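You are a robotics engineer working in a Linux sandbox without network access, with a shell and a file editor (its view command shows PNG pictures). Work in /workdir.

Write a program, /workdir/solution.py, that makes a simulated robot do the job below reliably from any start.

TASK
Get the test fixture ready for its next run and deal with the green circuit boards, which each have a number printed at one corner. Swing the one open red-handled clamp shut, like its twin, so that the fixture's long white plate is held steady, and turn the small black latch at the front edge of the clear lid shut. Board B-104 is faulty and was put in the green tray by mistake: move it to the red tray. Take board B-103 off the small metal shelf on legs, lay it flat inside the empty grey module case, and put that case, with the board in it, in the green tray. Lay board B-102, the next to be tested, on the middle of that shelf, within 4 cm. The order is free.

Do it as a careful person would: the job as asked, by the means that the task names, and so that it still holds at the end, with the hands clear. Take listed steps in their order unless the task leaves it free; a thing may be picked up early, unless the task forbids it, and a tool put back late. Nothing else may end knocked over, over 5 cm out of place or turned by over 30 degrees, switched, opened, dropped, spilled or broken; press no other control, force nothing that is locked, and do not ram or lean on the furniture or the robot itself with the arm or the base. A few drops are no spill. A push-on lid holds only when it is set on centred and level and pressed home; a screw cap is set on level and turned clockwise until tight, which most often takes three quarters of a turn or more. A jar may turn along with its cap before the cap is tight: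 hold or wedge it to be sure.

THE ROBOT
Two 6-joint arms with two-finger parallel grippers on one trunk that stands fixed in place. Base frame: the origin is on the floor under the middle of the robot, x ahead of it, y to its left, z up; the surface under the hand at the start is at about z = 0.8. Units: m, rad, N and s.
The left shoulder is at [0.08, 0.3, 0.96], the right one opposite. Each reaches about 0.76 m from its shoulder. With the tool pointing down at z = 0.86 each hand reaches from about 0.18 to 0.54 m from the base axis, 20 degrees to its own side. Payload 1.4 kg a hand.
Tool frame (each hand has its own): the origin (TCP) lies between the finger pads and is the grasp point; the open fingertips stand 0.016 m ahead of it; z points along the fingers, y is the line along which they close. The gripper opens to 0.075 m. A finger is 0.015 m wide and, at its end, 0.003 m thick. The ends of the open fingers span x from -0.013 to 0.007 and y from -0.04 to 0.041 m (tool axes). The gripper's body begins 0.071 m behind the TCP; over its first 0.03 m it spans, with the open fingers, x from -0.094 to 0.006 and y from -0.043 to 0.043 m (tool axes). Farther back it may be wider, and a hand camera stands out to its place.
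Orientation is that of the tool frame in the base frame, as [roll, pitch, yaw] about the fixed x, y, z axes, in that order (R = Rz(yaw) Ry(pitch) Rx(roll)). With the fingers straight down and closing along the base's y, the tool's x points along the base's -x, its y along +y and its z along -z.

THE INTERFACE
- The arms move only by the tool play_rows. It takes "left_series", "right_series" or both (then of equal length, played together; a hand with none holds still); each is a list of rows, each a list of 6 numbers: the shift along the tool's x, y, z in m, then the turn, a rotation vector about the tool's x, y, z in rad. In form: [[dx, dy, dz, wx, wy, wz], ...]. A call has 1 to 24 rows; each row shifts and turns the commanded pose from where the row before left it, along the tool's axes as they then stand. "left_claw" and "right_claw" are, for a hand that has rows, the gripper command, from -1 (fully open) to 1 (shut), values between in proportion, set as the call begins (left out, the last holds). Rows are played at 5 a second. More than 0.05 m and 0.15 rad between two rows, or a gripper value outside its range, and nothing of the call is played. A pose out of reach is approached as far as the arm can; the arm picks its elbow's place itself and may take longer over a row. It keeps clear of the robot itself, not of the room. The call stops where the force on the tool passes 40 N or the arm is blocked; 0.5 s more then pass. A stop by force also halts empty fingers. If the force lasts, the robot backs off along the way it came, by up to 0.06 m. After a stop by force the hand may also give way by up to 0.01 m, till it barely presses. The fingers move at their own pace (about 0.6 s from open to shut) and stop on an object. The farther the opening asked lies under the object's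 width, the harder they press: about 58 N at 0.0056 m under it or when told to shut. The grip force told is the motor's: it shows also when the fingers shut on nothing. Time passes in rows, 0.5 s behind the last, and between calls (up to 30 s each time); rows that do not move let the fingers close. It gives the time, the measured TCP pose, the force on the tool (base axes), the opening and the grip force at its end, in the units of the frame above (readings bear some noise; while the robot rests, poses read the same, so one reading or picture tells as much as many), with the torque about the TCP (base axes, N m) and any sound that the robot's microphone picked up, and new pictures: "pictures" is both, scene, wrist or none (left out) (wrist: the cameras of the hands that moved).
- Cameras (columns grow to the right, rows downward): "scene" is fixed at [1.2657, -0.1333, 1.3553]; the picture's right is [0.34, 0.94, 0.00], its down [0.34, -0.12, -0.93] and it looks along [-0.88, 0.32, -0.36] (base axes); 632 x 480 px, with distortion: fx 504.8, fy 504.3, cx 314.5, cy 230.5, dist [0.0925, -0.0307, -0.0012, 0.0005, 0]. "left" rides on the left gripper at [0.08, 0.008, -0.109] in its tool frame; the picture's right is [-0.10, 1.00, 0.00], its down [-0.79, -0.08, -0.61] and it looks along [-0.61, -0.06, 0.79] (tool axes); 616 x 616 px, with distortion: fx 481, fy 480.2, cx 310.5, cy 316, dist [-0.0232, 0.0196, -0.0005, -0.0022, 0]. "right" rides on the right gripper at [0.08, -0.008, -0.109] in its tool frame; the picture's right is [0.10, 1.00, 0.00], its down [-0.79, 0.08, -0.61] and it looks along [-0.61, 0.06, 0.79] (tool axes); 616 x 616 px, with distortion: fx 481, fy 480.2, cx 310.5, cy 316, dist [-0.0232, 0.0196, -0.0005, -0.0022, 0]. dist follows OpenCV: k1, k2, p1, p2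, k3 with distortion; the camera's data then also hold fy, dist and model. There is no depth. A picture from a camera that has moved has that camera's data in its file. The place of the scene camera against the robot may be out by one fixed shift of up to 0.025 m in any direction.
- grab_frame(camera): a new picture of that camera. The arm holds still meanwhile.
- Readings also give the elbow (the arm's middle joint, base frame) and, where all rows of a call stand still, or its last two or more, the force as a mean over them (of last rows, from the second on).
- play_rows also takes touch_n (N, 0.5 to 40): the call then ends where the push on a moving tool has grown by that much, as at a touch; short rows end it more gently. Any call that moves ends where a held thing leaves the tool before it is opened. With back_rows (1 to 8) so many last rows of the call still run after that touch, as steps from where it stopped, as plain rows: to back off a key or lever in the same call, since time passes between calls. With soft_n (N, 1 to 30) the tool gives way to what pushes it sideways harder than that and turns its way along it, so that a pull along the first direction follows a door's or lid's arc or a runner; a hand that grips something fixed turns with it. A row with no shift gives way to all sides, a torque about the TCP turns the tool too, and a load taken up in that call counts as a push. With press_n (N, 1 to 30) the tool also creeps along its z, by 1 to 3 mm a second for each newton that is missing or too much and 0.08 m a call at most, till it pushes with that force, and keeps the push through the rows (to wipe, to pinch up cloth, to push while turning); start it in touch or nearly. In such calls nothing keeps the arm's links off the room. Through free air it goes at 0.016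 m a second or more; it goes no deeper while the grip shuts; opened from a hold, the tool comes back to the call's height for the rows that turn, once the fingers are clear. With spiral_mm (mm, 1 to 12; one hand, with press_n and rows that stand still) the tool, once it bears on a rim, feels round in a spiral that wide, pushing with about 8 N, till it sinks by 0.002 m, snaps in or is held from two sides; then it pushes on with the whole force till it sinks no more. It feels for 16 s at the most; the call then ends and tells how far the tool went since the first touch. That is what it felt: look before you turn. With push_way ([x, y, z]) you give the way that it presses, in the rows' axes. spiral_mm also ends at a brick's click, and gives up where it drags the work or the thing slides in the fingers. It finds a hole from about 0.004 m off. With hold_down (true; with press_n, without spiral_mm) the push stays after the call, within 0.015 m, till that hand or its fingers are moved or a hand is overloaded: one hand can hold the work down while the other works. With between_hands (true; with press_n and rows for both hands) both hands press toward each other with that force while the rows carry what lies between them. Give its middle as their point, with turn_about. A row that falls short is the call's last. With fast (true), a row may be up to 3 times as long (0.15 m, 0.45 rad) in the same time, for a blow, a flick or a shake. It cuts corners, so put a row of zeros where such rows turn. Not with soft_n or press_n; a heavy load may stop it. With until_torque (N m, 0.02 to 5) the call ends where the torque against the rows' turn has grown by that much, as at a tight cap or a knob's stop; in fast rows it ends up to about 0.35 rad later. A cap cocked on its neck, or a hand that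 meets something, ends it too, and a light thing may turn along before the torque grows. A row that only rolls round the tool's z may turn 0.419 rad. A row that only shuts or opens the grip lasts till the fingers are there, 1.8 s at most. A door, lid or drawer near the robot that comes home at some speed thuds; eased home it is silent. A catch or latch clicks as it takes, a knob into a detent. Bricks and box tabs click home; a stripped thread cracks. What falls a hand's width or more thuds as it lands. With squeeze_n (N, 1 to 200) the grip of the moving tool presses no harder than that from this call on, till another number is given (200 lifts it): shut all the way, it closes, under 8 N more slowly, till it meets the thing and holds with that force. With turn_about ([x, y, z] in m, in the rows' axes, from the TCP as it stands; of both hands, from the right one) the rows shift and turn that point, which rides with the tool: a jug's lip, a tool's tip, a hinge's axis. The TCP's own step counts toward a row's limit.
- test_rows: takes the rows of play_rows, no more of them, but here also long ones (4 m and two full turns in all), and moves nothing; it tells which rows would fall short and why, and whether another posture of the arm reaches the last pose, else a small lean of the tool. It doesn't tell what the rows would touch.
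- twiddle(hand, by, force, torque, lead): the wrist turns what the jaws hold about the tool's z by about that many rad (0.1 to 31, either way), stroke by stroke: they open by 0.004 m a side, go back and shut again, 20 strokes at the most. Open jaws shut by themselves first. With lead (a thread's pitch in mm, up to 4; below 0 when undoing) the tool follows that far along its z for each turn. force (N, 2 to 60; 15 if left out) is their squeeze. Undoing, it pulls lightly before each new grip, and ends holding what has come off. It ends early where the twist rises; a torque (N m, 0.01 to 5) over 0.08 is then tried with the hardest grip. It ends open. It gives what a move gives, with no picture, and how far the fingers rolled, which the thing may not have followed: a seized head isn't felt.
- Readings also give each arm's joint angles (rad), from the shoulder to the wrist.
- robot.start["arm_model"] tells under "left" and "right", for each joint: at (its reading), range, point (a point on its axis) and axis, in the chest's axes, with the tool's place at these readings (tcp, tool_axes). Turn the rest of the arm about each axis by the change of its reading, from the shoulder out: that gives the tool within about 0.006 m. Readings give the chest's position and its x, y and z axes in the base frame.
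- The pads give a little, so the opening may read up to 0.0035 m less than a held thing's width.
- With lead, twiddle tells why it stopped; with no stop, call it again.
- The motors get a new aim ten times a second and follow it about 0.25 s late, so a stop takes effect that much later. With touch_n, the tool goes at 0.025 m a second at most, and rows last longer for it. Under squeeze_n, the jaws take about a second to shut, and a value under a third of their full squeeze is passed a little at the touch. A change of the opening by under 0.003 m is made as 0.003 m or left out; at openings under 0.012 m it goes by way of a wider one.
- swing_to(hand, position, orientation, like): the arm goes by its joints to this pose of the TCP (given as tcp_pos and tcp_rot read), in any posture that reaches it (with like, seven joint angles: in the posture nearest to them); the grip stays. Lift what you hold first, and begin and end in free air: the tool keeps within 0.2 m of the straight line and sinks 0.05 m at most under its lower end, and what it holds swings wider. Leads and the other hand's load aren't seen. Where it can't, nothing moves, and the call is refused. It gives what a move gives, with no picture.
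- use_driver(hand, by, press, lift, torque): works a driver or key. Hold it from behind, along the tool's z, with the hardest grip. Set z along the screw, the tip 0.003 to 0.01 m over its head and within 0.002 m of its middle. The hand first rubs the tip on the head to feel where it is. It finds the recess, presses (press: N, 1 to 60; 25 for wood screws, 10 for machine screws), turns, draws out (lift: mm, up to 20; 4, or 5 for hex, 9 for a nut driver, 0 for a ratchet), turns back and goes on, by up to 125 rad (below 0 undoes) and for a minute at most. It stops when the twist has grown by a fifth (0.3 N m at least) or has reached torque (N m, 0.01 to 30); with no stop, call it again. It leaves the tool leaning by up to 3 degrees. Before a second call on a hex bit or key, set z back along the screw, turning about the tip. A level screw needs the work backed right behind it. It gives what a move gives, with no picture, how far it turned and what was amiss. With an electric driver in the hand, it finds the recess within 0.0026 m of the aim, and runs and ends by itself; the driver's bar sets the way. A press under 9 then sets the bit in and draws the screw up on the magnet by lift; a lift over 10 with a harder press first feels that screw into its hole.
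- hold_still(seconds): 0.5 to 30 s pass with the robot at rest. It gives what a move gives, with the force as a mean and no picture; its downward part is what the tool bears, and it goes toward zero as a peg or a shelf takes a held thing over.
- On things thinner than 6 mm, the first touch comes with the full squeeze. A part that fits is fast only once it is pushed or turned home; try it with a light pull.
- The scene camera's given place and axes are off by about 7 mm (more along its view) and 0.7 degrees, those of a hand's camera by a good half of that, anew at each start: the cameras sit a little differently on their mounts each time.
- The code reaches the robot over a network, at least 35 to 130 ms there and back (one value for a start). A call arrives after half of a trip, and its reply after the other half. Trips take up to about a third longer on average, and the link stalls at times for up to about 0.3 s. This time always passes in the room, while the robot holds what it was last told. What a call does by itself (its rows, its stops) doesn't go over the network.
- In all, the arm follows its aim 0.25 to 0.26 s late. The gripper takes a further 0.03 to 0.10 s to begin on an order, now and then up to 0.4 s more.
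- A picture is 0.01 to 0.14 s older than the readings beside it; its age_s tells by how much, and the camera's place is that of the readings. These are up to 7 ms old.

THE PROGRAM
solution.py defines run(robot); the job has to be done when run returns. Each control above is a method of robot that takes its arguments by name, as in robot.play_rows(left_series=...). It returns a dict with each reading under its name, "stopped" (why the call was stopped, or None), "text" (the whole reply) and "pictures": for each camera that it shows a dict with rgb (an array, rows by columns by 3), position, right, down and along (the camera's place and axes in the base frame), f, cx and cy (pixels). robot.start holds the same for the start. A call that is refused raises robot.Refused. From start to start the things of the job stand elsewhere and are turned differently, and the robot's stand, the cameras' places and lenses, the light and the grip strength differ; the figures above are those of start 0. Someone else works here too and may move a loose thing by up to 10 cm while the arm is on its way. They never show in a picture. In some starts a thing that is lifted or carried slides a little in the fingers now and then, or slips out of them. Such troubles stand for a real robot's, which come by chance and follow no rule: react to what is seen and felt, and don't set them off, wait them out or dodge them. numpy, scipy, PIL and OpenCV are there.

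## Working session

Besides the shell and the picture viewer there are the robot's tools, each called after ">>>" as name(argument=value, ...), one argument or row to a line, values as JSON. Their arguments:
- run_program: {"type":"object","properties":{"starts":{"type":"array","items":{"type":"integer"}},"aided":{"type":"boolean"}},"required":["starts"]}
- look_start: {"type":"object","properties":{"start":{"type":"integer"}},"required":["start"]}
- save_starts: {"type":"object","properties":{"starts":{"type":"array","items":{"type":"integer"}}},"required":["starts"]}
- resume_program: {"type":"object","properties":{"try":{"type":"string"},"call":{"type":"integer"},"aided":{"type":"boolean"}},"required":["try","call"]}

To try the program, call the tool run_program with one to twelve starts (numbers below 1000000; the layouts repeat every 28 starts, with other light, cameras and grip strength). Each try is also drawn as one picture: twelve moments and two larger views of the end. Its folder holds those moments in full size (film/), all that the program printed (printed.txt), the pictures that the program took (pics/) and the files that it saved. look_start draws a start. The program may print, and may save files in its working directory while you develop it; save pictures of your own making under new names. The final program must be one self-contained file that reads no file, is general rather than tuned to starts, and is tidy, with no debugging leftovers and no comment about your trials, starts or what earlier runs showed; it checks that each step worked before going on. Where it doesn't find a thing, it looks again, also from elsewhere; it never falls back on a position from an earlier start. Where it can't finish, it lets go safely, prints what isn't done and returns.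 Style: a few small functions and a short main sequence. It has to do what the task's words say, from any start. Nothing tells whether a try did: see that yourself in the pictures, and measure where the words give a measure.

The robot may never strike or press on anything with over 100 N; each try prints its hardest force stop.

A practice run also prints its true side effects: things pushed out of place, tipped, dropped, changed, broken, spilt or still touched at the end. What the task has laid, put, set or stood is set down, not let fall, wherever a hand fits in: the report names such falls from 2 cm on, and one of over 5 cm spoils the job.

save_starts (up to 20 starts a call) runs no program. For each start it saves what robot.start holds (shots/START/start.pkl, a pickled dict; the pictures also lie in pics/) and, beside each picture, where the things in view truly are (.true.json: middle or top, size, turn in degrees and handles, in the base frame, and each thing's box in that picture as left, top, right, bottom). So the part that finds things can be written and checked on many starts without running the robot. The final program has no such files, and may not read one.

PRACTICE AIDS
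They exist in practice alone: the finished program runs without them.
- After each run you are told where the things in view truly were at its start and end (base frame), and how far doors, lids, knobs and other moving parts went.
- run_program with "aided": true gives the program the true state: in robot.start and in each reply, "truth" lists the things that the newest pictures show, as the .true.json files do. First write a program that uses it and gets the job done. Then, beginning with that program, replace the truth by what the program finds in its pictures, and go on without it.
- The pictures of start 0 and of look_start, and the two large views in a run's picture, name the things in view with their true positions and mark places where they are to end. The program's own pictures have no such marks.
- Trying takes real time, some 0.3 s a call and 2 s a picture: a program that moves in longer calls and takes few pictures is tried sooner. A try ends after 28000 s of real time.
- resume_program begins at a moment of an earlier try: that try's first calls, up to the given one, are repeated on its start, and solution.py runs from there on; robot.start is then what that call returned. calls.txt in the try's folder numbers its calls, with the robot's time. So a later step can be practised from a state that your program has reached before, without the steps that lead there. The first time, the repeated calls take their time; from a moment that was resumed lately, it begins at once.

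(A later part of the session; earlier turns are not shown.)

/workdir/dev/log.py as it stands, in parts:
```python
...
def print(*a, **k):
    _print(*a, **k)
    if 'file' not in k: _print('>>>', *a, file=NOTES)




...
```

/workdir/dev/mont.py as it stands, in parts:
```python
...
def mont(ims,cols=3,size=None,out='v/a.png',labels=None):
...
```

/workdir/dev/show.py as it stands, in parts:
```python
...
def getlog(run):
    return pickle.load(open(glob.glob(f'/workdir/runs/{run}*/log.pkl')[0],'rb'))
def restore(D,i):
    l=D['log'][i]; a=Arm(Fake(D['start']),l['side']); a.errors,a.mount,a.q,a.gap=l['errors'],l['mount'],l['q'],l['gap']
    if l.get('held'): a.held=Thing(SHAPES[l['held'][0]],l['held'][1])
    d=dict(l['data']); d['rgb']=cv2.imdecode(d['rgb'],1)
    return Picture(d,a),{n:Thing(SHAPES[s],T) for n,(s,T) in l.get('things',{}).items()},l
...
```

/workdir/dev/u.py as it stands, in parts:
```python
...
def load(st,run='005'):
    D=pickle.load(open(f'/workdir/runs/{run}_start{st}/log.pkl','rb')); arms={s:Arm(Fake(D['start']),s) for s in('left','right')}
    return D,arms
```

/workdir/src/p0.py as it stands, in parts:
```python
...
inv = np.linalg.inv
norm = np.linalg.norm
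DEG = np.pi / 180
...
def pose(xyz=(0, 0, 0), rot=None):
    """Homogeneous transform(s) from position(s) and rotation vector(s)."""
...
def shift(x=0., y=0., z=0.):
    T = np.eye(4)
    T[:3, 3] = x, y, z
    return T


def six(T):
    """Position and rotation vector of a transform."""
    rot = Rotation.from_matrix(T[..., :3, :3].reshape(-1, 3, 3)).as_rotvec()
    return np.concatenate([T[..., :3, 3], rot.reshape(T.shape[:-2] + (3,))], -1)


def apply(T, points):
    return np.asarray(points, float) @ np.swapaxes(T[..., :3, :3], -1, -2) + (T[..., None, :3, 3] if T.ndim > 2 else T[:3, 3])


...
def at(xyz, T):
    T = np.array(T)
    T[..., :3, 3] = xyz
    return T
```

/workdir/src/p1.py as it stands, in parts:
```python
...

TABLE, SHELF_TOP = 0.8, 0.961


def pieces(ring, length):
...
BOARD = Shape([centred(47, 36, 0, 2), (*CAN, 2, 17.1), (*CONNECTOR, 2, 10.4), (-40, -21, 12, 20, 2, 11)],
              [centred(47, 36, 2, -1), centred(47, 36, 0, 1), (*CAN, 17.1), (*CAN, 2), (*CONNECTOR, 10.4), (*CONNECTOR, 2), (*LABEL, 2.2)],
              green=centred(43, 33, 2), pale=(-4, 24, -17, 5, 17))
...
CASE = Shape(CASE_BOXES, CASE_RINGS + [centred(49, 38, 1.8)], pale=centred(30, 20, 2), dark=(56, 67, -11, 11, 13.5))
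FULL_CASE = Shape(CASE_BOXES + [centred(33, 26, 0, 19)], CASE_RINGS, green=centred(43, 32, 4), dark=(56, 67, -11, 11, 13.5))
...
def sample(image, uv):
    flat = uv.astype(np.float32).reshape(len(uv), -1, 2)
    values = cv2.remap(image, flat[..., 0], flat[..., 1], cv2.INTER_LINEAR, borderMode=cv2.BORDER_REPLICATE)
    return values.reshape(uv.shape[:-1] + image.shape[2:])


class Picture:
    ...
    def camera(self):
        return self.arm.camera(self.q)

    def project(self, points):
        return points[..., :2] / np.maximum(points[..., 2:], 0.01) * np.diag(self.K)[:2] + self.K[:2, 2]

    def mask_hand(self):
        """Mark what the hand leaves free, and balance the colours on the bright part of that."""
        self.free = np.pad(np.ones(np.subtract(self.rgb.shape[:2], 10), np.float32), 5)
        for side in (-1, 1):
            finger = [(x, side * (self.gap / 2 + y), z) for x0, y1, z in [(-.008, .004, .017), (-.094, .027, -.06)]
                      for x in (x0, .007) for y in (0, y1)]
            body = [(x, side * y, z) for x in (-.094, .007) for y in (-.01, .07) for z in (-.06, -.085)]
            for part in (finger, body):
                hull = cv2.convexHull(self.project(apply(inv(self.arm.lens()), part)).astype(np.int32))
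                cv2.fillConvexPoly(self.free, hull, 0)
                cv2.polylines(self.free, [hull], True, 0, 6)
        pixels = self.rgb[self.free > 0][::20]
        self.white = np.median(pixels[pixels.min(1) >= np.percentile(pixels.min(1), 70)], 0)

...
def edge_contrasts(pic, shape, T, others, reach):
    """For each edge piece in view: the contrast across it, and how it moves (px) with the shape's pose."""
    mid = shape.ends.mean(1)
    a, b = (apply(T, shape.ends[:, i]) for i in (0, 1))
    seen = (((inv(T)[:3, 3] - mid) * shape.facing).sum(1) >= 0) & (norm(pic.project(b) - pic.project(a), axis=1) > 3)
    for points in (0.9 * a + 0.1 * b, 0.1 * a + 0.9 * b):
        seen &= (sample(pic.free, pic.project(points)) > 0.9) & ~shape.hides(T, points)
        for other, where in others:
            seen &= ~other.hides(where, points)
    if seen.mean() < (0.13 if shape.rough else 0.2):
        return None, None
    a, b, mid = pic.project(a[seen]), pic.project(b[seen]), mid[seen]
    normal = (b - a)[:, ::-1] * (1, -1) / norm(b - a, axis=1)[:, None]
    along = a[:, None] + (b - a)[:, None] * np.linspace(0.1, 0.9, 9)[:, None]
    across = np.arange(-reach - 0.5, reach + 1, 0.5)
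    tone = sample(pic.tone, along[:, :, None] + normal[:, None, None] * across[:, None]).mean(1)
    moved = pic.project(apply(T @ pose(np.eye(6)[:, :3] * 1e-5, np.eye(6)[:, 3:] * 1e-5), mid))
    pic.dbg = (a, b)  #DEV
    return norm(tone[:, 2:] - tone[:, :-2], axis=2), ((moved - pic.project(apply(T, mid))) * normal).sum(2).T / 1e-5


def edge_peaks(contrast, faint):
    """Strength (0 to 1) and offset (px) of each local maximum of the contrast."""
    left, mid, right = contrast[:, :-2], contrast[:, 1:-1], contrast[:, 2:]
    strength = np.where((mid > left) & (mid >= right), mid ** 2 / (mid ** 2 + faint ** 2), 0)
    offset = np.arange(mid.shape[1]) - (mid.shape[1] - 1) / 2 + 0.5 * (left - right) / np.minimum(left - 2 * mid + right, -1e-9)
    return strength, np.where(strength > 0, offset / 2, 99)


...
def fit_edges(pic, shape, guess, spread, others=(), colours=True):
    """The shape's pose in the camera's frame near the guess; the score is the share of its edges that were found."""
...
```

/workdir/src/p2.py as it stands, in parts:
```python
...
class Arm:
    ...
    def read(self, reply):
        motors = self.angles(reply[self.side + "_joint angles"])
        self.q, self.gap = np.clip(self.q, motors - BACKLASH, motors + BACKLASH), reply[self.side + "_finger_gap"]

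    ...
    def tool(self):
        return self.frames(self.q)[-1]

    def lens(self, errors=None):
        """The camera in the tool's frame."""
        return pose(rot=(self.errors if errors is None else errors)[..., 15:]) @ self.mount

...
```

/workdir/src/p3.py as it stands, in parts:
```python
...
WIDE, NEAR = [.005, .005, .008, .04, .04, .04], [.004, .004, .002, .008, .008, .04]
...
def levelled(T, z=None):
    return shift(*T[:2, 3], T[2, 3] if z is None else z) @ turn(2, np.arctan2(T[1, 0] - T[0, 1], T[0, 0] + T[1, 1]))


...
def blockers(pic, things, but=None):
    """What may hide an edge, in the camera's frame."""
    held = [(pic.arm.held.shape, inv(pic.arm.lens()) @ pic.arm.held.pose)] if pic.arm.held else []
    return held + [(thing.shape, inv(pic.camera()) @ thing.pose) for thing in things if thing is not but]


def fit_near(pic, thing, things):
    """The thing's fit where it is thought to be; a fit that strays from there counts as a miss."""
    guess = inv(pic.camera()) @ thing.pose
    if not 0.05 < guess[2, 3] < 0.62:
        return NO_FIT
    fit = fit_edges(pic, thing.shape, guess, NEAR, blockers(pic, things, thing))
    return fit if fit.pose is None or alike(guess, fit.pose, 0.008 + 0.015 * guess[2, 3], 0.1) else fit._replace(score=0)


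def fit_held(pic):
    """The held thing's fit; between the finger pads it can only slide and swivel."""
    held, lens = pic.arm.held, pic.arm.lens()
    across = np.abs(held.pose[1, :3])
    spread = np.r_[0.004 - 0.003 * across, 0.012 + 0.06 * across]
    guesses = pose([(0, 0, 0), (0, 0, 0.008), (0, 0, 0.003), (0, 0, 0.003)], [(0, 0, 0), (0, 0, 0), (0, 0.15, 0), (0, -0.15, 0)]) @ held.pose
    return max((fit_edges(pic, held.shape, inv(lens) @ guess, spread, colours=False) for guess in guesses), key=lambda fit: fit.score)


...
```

View /workdir/v/a.png

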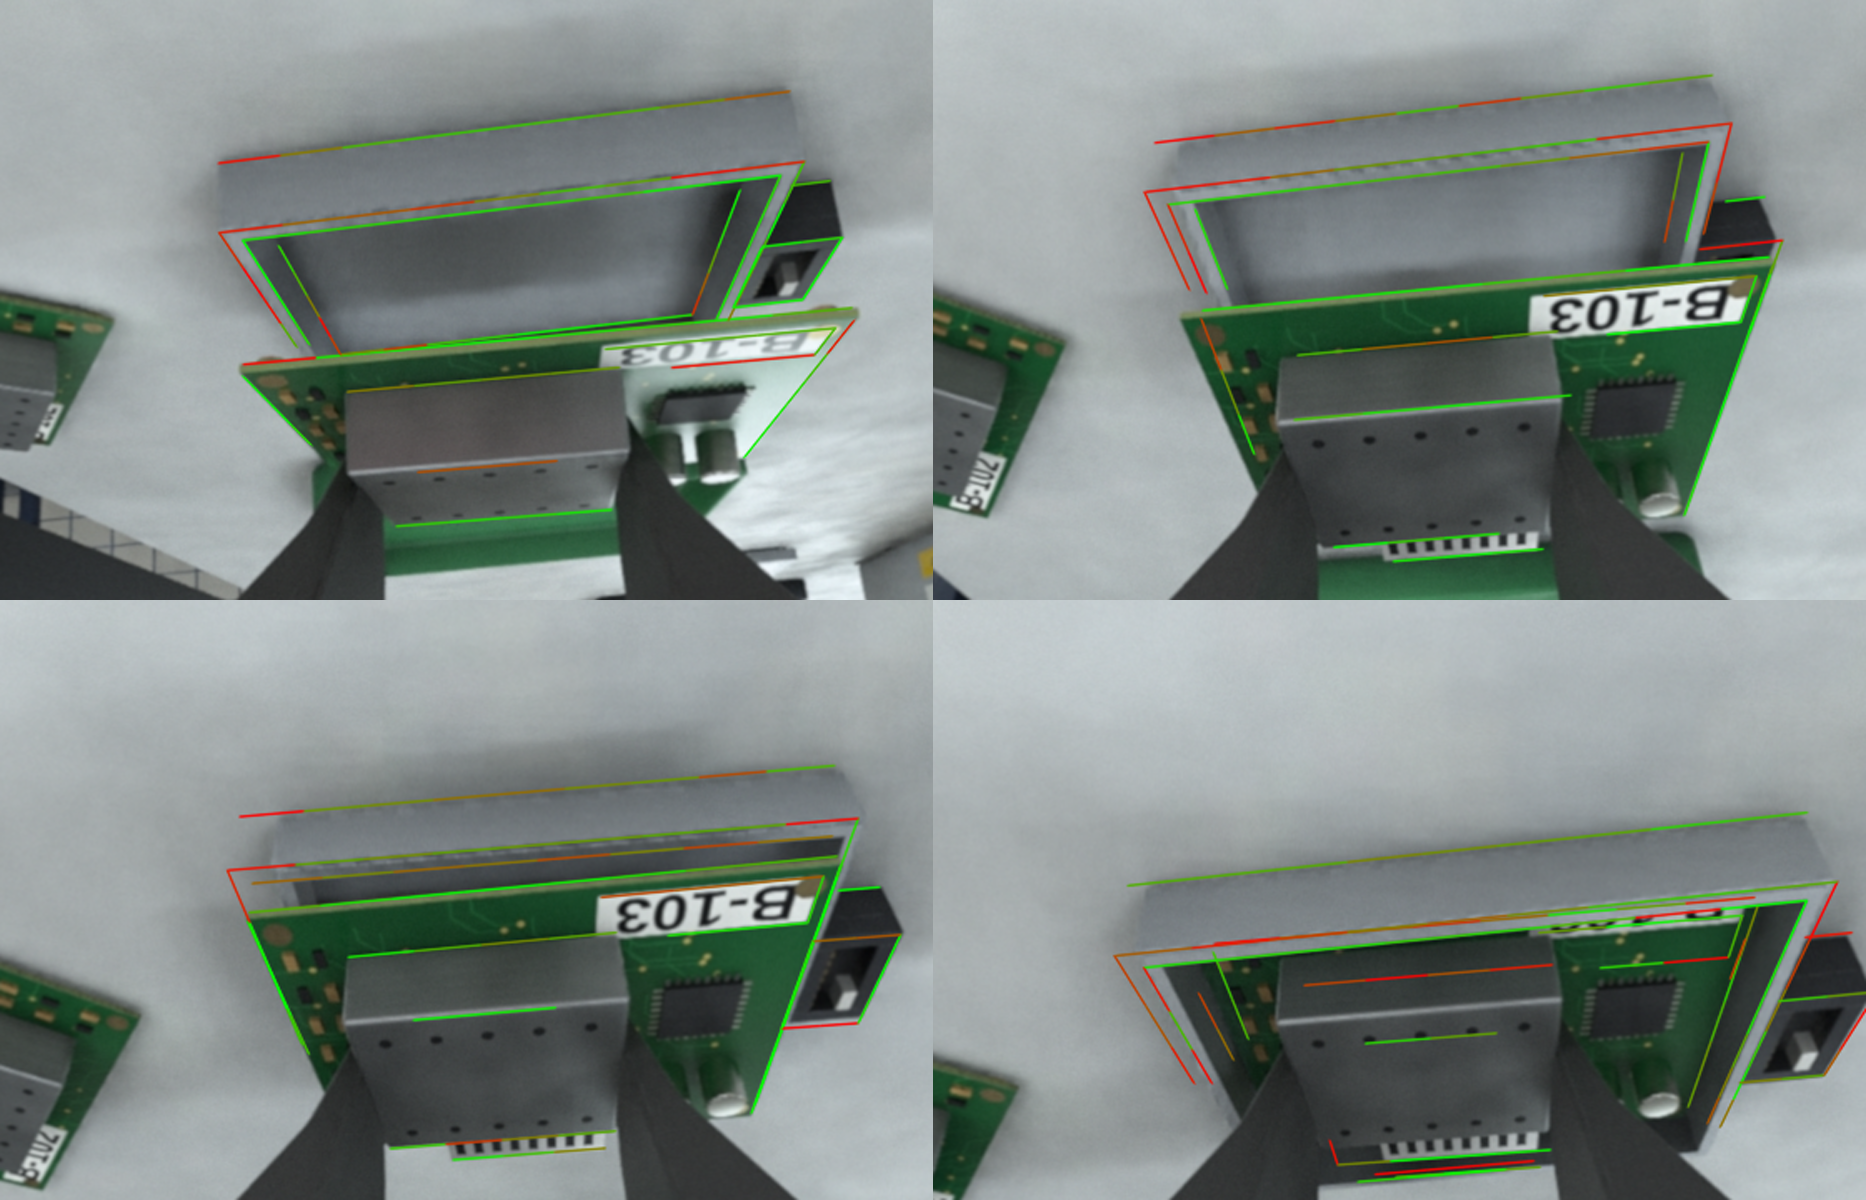

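```bash
cd /workdir; cat > dev/bench.py <<'EOF'
"""bench.py runs...: refits all logged looks from disturbed true poses"""
from show import *
from multiprocessing import Pool
import p1,p3
cv2.setNumThreads(1)
def truth(l):
    tr=l['truth'] or []; tr=tr['things'] if isinstance(tr,dict) else tr; out=[]
    for t in tr:
        n=t['name']
        if n=='circuit board' and 'yaw' in t: out.append((BOARD,pose(t['centre'][:2]+[t['centre'][2]-.009],[0,0,t['yaw']*DEG])))
        if n=='grey module case' and 'yaw' in t: out.append((CASE,pose(t['centre'][:2]+[t['centre'][2]-.0073],[0,0,(t['yaw']+90)*DEG])@shift(-.0085)))
    return out
def match(l,shape,T):
    c=[(norm(P[:3,3]-T[:3,3]),P) for s,P in truth(l) if s is shape or(s is CASE and shape is FULL_CASE)]
    c=min(c,key=lambda c:c[0]) if c else (1,None)
    return c[1] if c[0]<.03 and abs(six(inv(c[1])@T)[5])<.3 else None
def job(run):
    D=getlog(run); idx=[i for i,l in enumerate(D['log']) if 'fits' in l]; rng=np.random.default_rng(0); out=[]; pics={}
    last={l['side']:l['errors'] for l in D['log']}; pairs={'left':[],'right':[]}
    for i in idx:
        pic,things,l=pics[i]=restore(D,i); pic.arm.errors=last[l['side']]
        for n,f in l['fits'].items():
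            if things[n].shape in(BOARD,CASE,FULL_CASE) and f[3]>.45 and f[0]>.55:
                T=pic.camera()@f[1]; P=match(l,things[n].shape,T)
                if P is not None: pairs[l['side']].append((P,T))
    G={s:(lambda x:pose(x[:3],x[3:]))(least_squares(lambda x:np.r_[np.ravel([(pose(x[:3],x[3:])@P-T)[:3,3] for P,T in pr]),x[3:]*.02],np.zeros(6),loss='cauchy',f_scale=.001).x) for s,pr in pairs.items() if pr}
    for i in idx:
        pic,things,l=pics[i]; g=G.get(l['side'])
        if g is None: continue
        a=pic.arm
        if a.held:
            H=a.held.pose; P=match(l,a.held.shape,a.tool()@H)
            if P is not None:
                P=g@P; H0=inv(a.tool())@P; ax=np.abs(H0[1,:3]).argmax()
                for k in range(3):
                    a.held.pose=snap(shift(*rng.normal(0,.002,3))@H0,a.held.shape); f=fit_held(pic)
                    out.append((run,i,'held '+('board' if a.held.shape is BOARD else 'case'),f.score,f.share,*(((a.tool()@a.lens()@f.pose)-P)[:3,3]*1000 if f.pose is not None else [0,0,0]),0))
                a.held.pose=a.lens()@f.pose if f.pose is not None else H
        for n,t in things.items():
            P=match(l,t.shape,t.pose) if t.shape in(BOARD,CASE,FULL_CASE) else None
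            if P is None: continue
            P=g@P; P[:3,:3]=levelled(P)[:3,:3]; d=norm((inv(pic.camera())@P)[:3,3]); keep=t.pose
            for k in range(3):
                t.pose=P@pose(rng.normal(0,1,3)*(.0015,.0015,.0007),(0,0,rng.normal()*.01)); f=fit_near(pic,t,list(things.values()))
                if f.pose is not None and f.share>.27: out.append((run,i,('board' if t.shape is BOARD else 'case' if t.shape is CASE else 'full')+(' near' if d<.24 else ' far')+('+load' if a.held else ''),f.score,f.share,*((pic.camera()@f.pose)-P)[:3,3]*1000,n))
            t.pose=keep
    return out
def snap(H,shape):
    ax=np.abs(H[1,:3]).argmax(); c=(np.array([.010,.0032,0]) if shape is BOARD else np.array([-.0506,0,0]))
    v=H[:3,ax]*np.sign(H[1,ax]); w=np.cross(v,(0,1,0)); H=at(H[:3,3],pose(rot=w)@H)
    return shift(y=-apply(H,c*np.eye(3)[ax])[1])@H
if __name__=='__main__':
    R=sum(Pool(2).map(job,sys.argv[1:],1),[]); pickle.dump(R,open('/tmp/bench.pkl','wb'))
    for k in sorted({r[2] for r in R}):
        A=np.array([r[3:8] for r in R if r[2]==k]); ok=A[:,0]>.4; e=norm(A[:,2:],axis=1)
        print(f'{k:16s} n={len(A):3d} found {ok.mean():.2f} score {np.median(A[:,0]):.2f} err med {np.median(e[ok]) if ok.any() else 0:.1f} >2.5mm {(e[ok]>2.5).mean():.2f} bad:',sorted({f"{r[0][-2:]}#{r[1]}" for r in R if r[2]==k and (r[3]<.4 or norm(r[5:8])>2.5)})[:9])
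EOF
time ./py dev/bench.py 007_start4 007_start0
```

```text
board far        n= 36 found 1.00 score 0.76 err med 1.0 >2.5mm 0.00 bad: []
board near       n= 51 found 1.00 score 0.71 err med 1.3 >2.5mm 0.24 bad: ['t0#37', 't4#30', 't4#83', 't4#87']
board near+load  n=  3 found 1.00 score 0.74 err med 0.4 >2.5mm 0.00 bad: []
case far         n= 27 found 1.00 score 0.65 err med 1.4 >2.5mm 0.22 bad: ['t0#20', 't4#20', 't4#27']
case near        n=  6 found 1.00 score 0.57 err med 1.3 >2.5mm 0.00 bad: []
case near+load   n= 26 found 0.15 score 0.00 err med 1.1 >2.5mm 0.00 bad: ['t0#40', 't0#41', 't0#42', 't4#32', 't4#33', 't4#41', 't4#43', 't4#45']
full far         n= 57 found 0.53 score 0.54 err med 0.8 >2.5mm 0.13 bad: ['t0#54', 't0#58', 't0#59', 't4#58', 't4#59', 't4#62', 't4#66', 't4#70', 't4#71']
full near        n= 33 found 0.18 score 0.00 err med 0.9 >2.5mm 0.00 bad: ['t0#52', 't0#56', 't4#56', 't4#60', 't4#64', 't4#68', 't4#72', 't4#76', 't4#80']
held board       n= 93 found 0.99 score 0.64 err med 2.1 >2.5mm 0.45 bad: ['t0#25', 't0#38', 't0#42', 't0#73', 't0#74', 't4#24', 't4#25', 't4#31', 't4#32']
held case        n= 30 found 1.00 score 0.67 err med 2.0 >2.5mm 0.30 bad: ['t0#47', 't0#51', 't4#51', 't4#54', 't4#55']
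real	0m14.519s
user	0m22.674s
sys	0m1.182s
```

```bash
cd /workdir; cp -r src src_v1; python3 - <<'EOF'
p='/workdir/src/p1.py'; s=open(p).read()
s=s.replace("TABLE, SHELF_TOP = 0.8, 0.961\n","TABLE, SHELF_TOP = 0.8, 0.961\nimport os; E = lambda k, d: float(os.environ.get(k, d))\n")
s=s.replace('''    across = np.arange(-reach - 0.5, reach + 1, 0.5)
    tone = sample(pic.tone, along[:, :, None] + normal[:, None, None] * across[:, None]).mean(1)
''','''    scale = max(1, E('S', 0.2) / T[2, 3])
    tone = sample(pic.tone, along[:, :, None] + normal[:, None, None] * np.arange(-reach - 0.5, reach + 1, 0.5)[:, None] * scale)
    step = tone[:, :, 2:] - tone[:, :, :-2]
    step = np.sort(step, 1)[:, 2:-2].mean(1) if E('M', 1) else step.mean(1)
''')
s=s.replace("return norm(tone[:, 2:] - tone[:, :-2], axis=2), ((moved - pic.project(apply(T, mid))) * normal).sum(2).T / 1e-5","return norm(step, axis=2), ((moved - pic.project(apply(T, mid))) * normal).sum(2).T / 1e-5 / scale")
s=s.replace("mid ** 2 / (mid ** 2 + faint ** 2), 0)","mid ** E('P', 2) / (mid ** E('P', 2) + (faint * E('F', 1)) ** E('P', 2) + (E('R', 0) * mid.max(1, keepdims=True)) ** E('P', 2)), 0)")
s=s.replace('''            finger = [(x, side * (self.gap / 2 + y), z) for x0, y1, z in [(-.008, .004, .017), (-.094, .027, -.06)]
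                      for x in (x0, .007) for y in (0, y1)]
''','''            tip, knee, root = ([(x, side * (self.gap / 2 + y), z) for x in (back, .007) for y in (0, thick)]
                               for back, thick, z in [(-.008, .004, .017), (-.025, E('K', .009), -.012), (-.094, .027, -.06)])
''').replace("for part in (finger, body):","for part in (tip + knee, knee + root, body):")
open(p,'w').write(s)
p='/workdir/src/p3.py'; s=open(p).read()
s=s.replace("fit = fit_edges(pic, thing.shape, guess, NEAR, blockers(pic, things, thing))","fit = fit_edges(pic, thing.shape, guess, NEAR, blockers(pic, things, thing), colours=False)")
s=s.replace("spread = np.r_[0.004 - 0.003 * across, 0.012 + 0.06 * across]","spread = np.r_[0.004 - (0.004 - E('Y', .0005)) * across, E('T', .006) + 0.06 * across]")
open(p,'w').write(s)
EOF
cat > dev/t28.py <<'EOF'
from show import *
ims=[]
for run,i in(('007_start4',22),('007_start4',41),('007_start4',64)):
    pic,_,_=restore(getlog(run),i); im=pic.rgb[...,::-1].astype(np.uint8).copy()
    cv2.drawContours(im,cv2.findContours((pic.free>0).astype(np.uint8),cv2.RETR_LIST,1)[0],-1,(0,255,255),1); ims.append(im[200:])
mont(ims,3)
EOF
./py dev/t28.py; for v in "S=.1 M=0" "S=.2 M=1" "S=.2 M=1 R=.2" "S=.2 M=1 R=.3 P=1"; do echo "== $v"; env $v ./py dev/bench.py 007_start4 007_start0 | cut -c1-72; done
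```

```text
== S=.1 M=0
board far        n= 36 found 1.00 score 0.76 err med 1.0 >2.5mm 0.00 bad
board near       n= 51 found 1.00 score 0.71 err med 1.3 >2.5mm 0.24 bad
board near+load  n=  3 found 1.00 score 0.74 err med 0.4 >2.5mm 0.00 bad
case far         n= 27 found 1.00 score 0.65 err med 1.4 >2.5mm 0.22 bad
case near        n=  6 found 1.00 score 0.57 err med 1.2 >2.5mm 0.00 bad
case near+load   n= 26 found 0.88 score 0.56 err med 1.3 >2.5mm 0.13 bad
full far         n= 57 found 1.00 score 0.71 err med 0.8 >2.5mm 0.07 bad
full near        n= 33 found 1.00 score 0.54 err med 1.0 >2.5mm 0.00 bad
held board       n= 93 found 0.99 score 0.64 err med 1.8 >2.5mm 0.34 bad
held case        n= 30 found 1.00 score 0.66 err med 1.7 >2.5mm 0.30 bad
== S=.2 M=1
board far        n= 36 found 1.00 score 0.76 err med 1.0 >2.5mm 0.00 bad
board near       n= 51 found 1.00 score 0.74 err med 1.2 >2.5mm 0.24 bad
board near+load  n=  3 found 1.00 score 0.74 err med 0.4 >2.5mm 0.00 bad
case far         n= 27 found 1.00 score 0.65 err med 1.4 >2.5mm 0.19 bad
case near        n=  6 found 1.00 score 0.55 err med 0.8 >2.5mm 0.00 bad
case near+load   n= 25 found 0.88 score 0.60 err med 1.2 >2.5mm 0.09 bad
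full far         n= 57 found 1.00 score 0.71 err med 0.8 >2.5mm 0.02 bad
full near        n= 33 found 1.00 score 0.56 err med 1.0 >2.5mm 0.00 bad
held board       n= 93 found 0.99 score 0.72 err med 1.8 >2.5mm 0.37 bad
held case        n= 30 found 1.00 score 0.70 err med 1.8 >2.5mm 0.20 bad
== S=.2 M=1 R=.2
board far        n= 36 found 1.00 score 0.69 err med 1.0 >2.5mm 0.00 bad
board near       n= 51 found 1.00 score 0.70 err med 1.3 >2.5mm 0.24 bad
board near+load  n=  3 found 1.00 score 0.72 err med 0.4 >2.5mm 0.00 bad
case far         n= 27 found 0.96 score 0.58 err med 1.4 >2.5mm 0.12 bad
case near        n=  6 found 0.83 score 0.50 err med 0.8 >2.5mm 0.00 bad
case near+load   n= 25 found 0.88 score 0.56 err med 1.1 >2.5mm 0.05 bad
full far         n= 57 found 1.00 score 0.62 err med 0.8 >2.5mm 0.00 bad
full near        n= 33 found 1.00 score 0.49 err med 1.1 >2.5mm 0.00 bad
held board       n= 93 found 0.97 score 0.66 err med 1.7 >2.5mm 0.24 bad
held case        n= 30 found 1.00 score 0.57 err med 1.4 >2.5mm 0.17 bad
== S=.2 M=1 R=.3 P=1
board far        n= 36 found 0.83 score 0.48 err med 1.0 >2.5mm 0.00 bad
board near       n= 51 found 0.94 score 0.49 err med 1.3 >2.5mm 0.19 bad
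board near+load  n=  3 found 1.00 score 0.51 err med 0.4 >2.5mm 0.00 bad
case far         n= 27 found 0.33 score 0.39 err med 1.3 >2.5mm 0.00 bad
case near        n=  6 found 0.00 score 0.36 err med 0.0 >2.5mm nan bad:
case near+load   n= 25 found 0.24 score 0.39 err med 0.7 >2.5mm 0.00 bad
full far         n= 57 found 0.95 score 0.42 err med 0.7 >2.5mm 0.00 bad
full near        n= 33 found 0.27 score 0.35 err med 0.5 >2.5mm 0.00 bad
held board       n= 93 found 0.84 score 0.46 err med 1.7 >2.5mm 0.23 bad
held case        n= 30 found 0.60 score 0.42 err med 1.0 >2.5mm 0.00 bad
```

View /workdir/v/a.png

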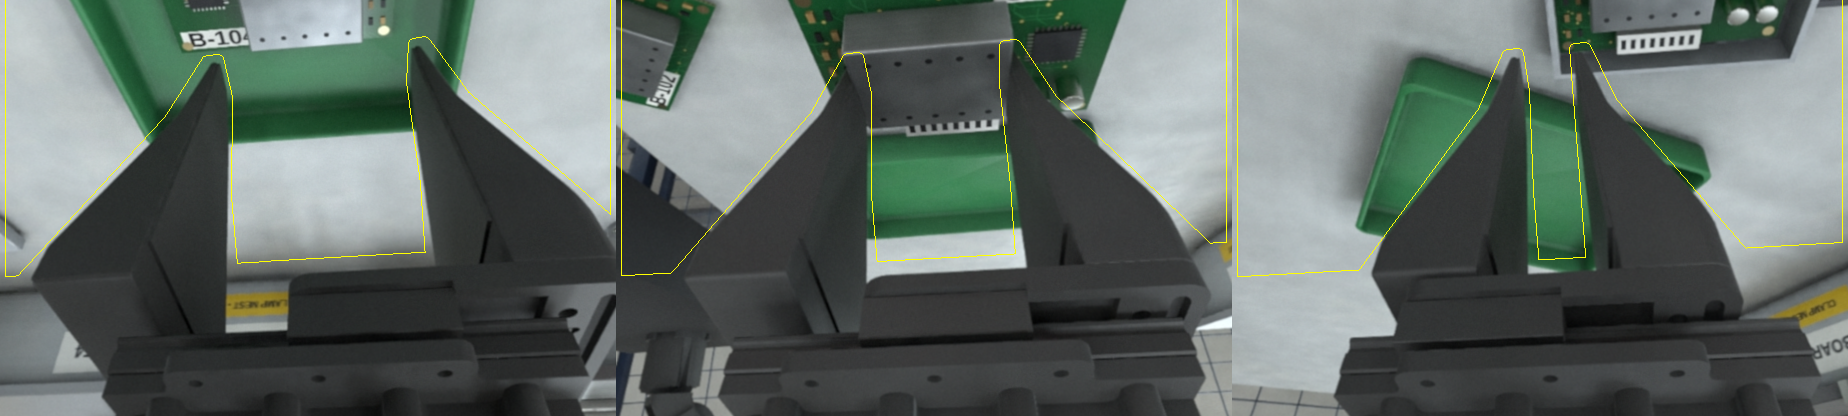

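```bash
cd /workdir; R=.25 ./py dev/bench.py 007_start4 007_start0 >/dev/null; ./py -c "
import pickle,numpy as np
np.set_printoptions(precision=1,suppress=True,linewidth=200)
R=pickle.load(open('/tmp/bench.pkl','rb')); seen={}
for r in R:
    if r[2] in('held board','board near','held case'): seen.setdefault((r[2],r[0][-2:],r[1],r[8]),[]).append(np.r_[r[3]*10,r[5:8]])
for k,v in sorted(seen.items(),key=lambda kv:kv[0][:3]): print(*k[:3],*v)
"
```

```text
board near t0 22 [ 6.4  1.5 -1.  -0.1] [ 6.4  1.5 -1.  -0.1] [ 6.4  1.6 -1.  -0.1]
board near t0 26 [6.9 0.2 0.4 0.3] [6.9 0.2 0.4 0.3] [6.8 0.2 0.4 0.3]
board near t0 30 [ 6.9  0.6 -0.1  1.2] [ 7.   0.7 -0.1  1.2] [ 6.9  0.6 -0.   1.3]
board near t0 34 [ 7.  -0.1 -0.4  0.4] [ 7.  -0.1 -0.4  0.4] [ 7.  -0.1 -0.4  0.4]
board near t0 37 [ 6.8 -2.  -1.8  0.7] [ 6.8 -2.  -1.8  0.6] [ 6.7 -2.  -1.8  0.7]
board near t0 43 [6.8 0.7 1.  0.3] [6.8 0.7 1.  0.3] [6.8 0.7 1.  0.3]
board near t0 71 [ 5.9 -0.1  0.4  0.3] [ 5.9 -0.1  0.4  0.3] [ 5.9 -0.1  0.4  0.3]
board near t0 75 [6.  0.  0.  0.8] [6.  0.1 0.  0.8] [6.  0.1 0.  0.8]
board near t4 22 [ 6.5  0.6 -0.5 -0.1] [ 6.5  0.7 -0.5 -0.1] [ 6.5  0.7 -0.5 -0.1]
board near t4 26 [ 6.5  1.3 -0.2 -0.1] [ 6.5  1.3 -0.2 -0.1] [ 6.4  1.3 -0.2 -0.1]
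board near t4 30 [ 4.8  1.8 -3.2  0.8] [ 4.8  1.8 -3.2  0.9] [ 4.8  1.8 -3.2  0.9]
board near t4 36 [ 6.4 -0.5 -1.3  0.4] [ 6.4 -0.5 -1.4  0.4] [ 6.4 -0.5 -1.3  0.4]
board near t4 39 [ 7.3 -0.3 -1.   0.5] [ 7.3 -0.3 -1.   0.6] [ 7.3 -0.3 -1.   0.5]
board near t4 46 [7.3 1.3 0.3 1.5] [7.3 1.3 0.3 1.6] [6.9 1.3 0.3 1.5]
board near t4 50 [ 7.2 -0.4 -0.2 -0.3] [ 7.1 -0.4 -0.2 -0.4] [ 7.2 -0.3 -0.2 -0.3]
board near t4 83 [ 6.3 -2.5  0.4 -0.5] [ 6.3 -2.5  0.4 -0.5] [ 6.3 -2.6  0.4 -0.5]
board near t4 87 [ 6.8  1.  -2.3  1.1] [ 6.9  1.  -2.3  1.1] [ 6.9  1.  -2.3  1.1]
held board t0 23 [ 6.8  0.6 -0.8  1.2] [ 6.9  0.6 -0.8  1.2] [ 6.8  0.6 -0.8  1.2]
held board t0 24 [ 6.5  0.2  1.  -0.2] [ 6.6  0.2  1.  -0.2] [ 6.5  0.2  1.  -0.2]
held board t0 25 [ 6.5 -0.6  1.5 -0.2] [ 6.4 -0.6  1.5 -0.2] [ 6.5 -0.6  1.5 -0.2]
held board t0 31 [ 6.1  1.1 -0.9  2. ] [ 6.2  1.1 -0.9  2. ] [ 6.1  1.1 -1.   2. ]
held board t0 32 [ 7.  -0.5 -1.3  0.3] [ 6.9 -0.5 -1.3  0.3] [ 7.  -0.5 -1.3  0.3]
held board t0 33 [ 7.4 -1.1 -0.7  0.1] [ 7.4 -1.1 -0.8  0.1] [ 7.4 -1.1 -0.7  0.1]
held board t0 38 [ 6.7  2.  -0.4 -0.9] [ 6.8 -0.4  0.   1.5] [ 6.6 -0.3 -0.2  1.4]
held board t0 39 [6.5 0.4 0.3 0.8] [6.5 0.3 0.3 0.9] [6.5 0.4 0.3 0.8]
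held board t0 40 [ 7.4  0.5  0.4 -0. ] [7.4 0.5 0.4 0. ] [ 7.4  0.5  0.4 -0. ]
held board t0 41 [ 7.4  1.1 -0.1  1.5] [ 7.3  1.1 -0.1  1.4] [ 7.3  1.1 -0.1  1.4]
held board t0 42 [4.6 0.8 0.8 0.5] [4.6 0.8 0.8 0.5] [4.6 0.8 0.8 0.4]
held board t0 72 [ 6.2  0.9 -0.9 -0.2] [ 6.2  0.9 -0.9 -0.2] [ 6.2  0.9 -0.9 -0.2]
held board t0 73 [ 5.2  2.1 -0.9  2.3] [ 5.2  2.1 -0.9  2.4] [ 5.2  2.1 -0.9  2.3]
held board t0 74 [ 4.9  2.  -0.   1.2] [ 5.   1.9 -0.   1.3] [ 4.9  2.  -0.   1.3]
held board t4 23 [ 7.4  0.5 -0.7  1.4] [ 7.4  0.5 -0.7  1.5] [ 7.4  0.5 -0.7  1.5]
held board t4 24 [ 5.7  2.  -1.4  0.6] [ 6.   3.2  0.3 -1.6] [ 5.8  1.9 -1.4  0.6]
held board t4 25 [ 6.8  1.4 -0.7 -1.1] [ 6.9  1.3 -0.7 -1.1] [ 6.9  1.3 -0.7 -1.1]
held board t4 31 [ 5.1  1.9 -3.9  2.4] [ 5.1  2.  -4.   2.4] [ 5.1  2.  -4.   2.4]
held board t4 32 [ 6.3  0.9 -2.5 -0.7] [ 6.3  0.9 -2.5 -0.7] [ 6.3  0.9 -2.5 -0.7]
held board t4 33 [ 6.3  0.9 -2.6 -0.7] [ 6.3  0.9 -2.6 -0.7] [ 6.3  0.9 -2.6 -0.7]
held board t4 34 [ 6.2 -1.8 -2.5  0. ] [ 6.3 -1.8 -2.5  0. ] [ 6.1 -2.7 -6.8 -1.3]
held board t4 35 [ 6.2 -3.  -3.5 -2.1] [ 6.2 -3.  -3.5 -2.1] [ 6.1 -3.1 -3.6 -2.1]
held board t4 40 [ 6.4 -0.6 -0.4  0.8] [ 6.5 -0.6 -0.4  0.8] [ 6.4 -0.6 -0.4  0.8]
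held board t4 41 [ 6.5  0.9 -1.7 -0.4] [ 6.5  0.9 -1.7 -0.4] [ 6.5  0.9 -1.7 -0.4]
held board t4 42 [ 6.1  0.6 -0.8 -0.7] [ 6.3  0.5 -1.2 -0.5] [ 6.3  0.5 -1.2 -0.5]
held board t4 43 [ 6.9  0.7 -1.4 -0.6] [ 6.9  0.7 -1.4 -0.6] [ 6.9  0.7 -1.3 -0.6]
held board t4 44 [ 6.5  0.2 -1.3 -0.5] [ 6.6  0.2 -1.5 -0.6] [ 6.7  0.2 -1.3 -0.5]
held board t4 45 [ 3.5  1.4 -2.8 -1.2] [ 3.8  0.6 -1.   0.1] [ 3.8  0.6 -1.   0.1]
held board t4 84 [ 6.4 -2.1 -0.3  0.1] [ 6.5 -2.1 -0.3  0.1] [ 6.5 -2.1 -0.2  0.1]
held board t4 85 [ 6.   0.5 -1.6  0.6] [ 6.   0.5 -1.6  0.6] [ 6.   0.5 -1.6  0.6]
held board t4 86 [ 5.9  1.1 -2.7  1.4] [ 5.9  1.1 -2.7  1.4] [ 5.9  1.  -2.7  1.4]
held case t0 47 [ 4.8  0.2 -0.3  0.4] [ 4.7  0.6 -0.1  0.2] [ 4.8  0.  -0.2  0.6]
held case t0 48 [ 5.9  0.7 -1.   1.3] [ 5.9  0.7 -1.   1.3] [ 5.9  0.7 -1.1  1.2]
held case t0 49 [ 6.   0.7 -1.   1.3] [ 6.   0.7 -1.   1.3] [ 6.   0.7 -1.   1.3]
held case t0 50 [ 5.4  0.7 -0.2  0.5] [ 5.4  0.7 -0.2  0.5] [ 5.4  0.7 -0.2  0.5]
held case t0 51 [4.8 0.2 2.  1. ] [4.8 0.2 2.  1. ] [4.9 0.2 1.9 0.9]
held case t4 51 [4.8 1.3 6.4 6.4] [ 4.7  0.8 -1.2 -3.5] [ 4.7  0.8 -1.2 -3.5]
held case t4 52 [5.8 0.1 0.7 0.2] [5.8 0.1 0.7 0.2] [5.8 0.1 0.8 0.3]
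held case t4 53 [5.8 0.1 0.7 0.2] [5.8 0.1 0.7 0.3] [5.8 0.1 0.8 0.3]
held case t4 54 [5.5 0.9 0.  0.4] [5.5 0.9 0.1 0.4] [5.5 0.9 0.1 0.4]
held case t4 55 [4.9 0.1 2.8 2.7] [5.  0.5 2.  0.4] [4.9 0.1 2.8 2.8]
```

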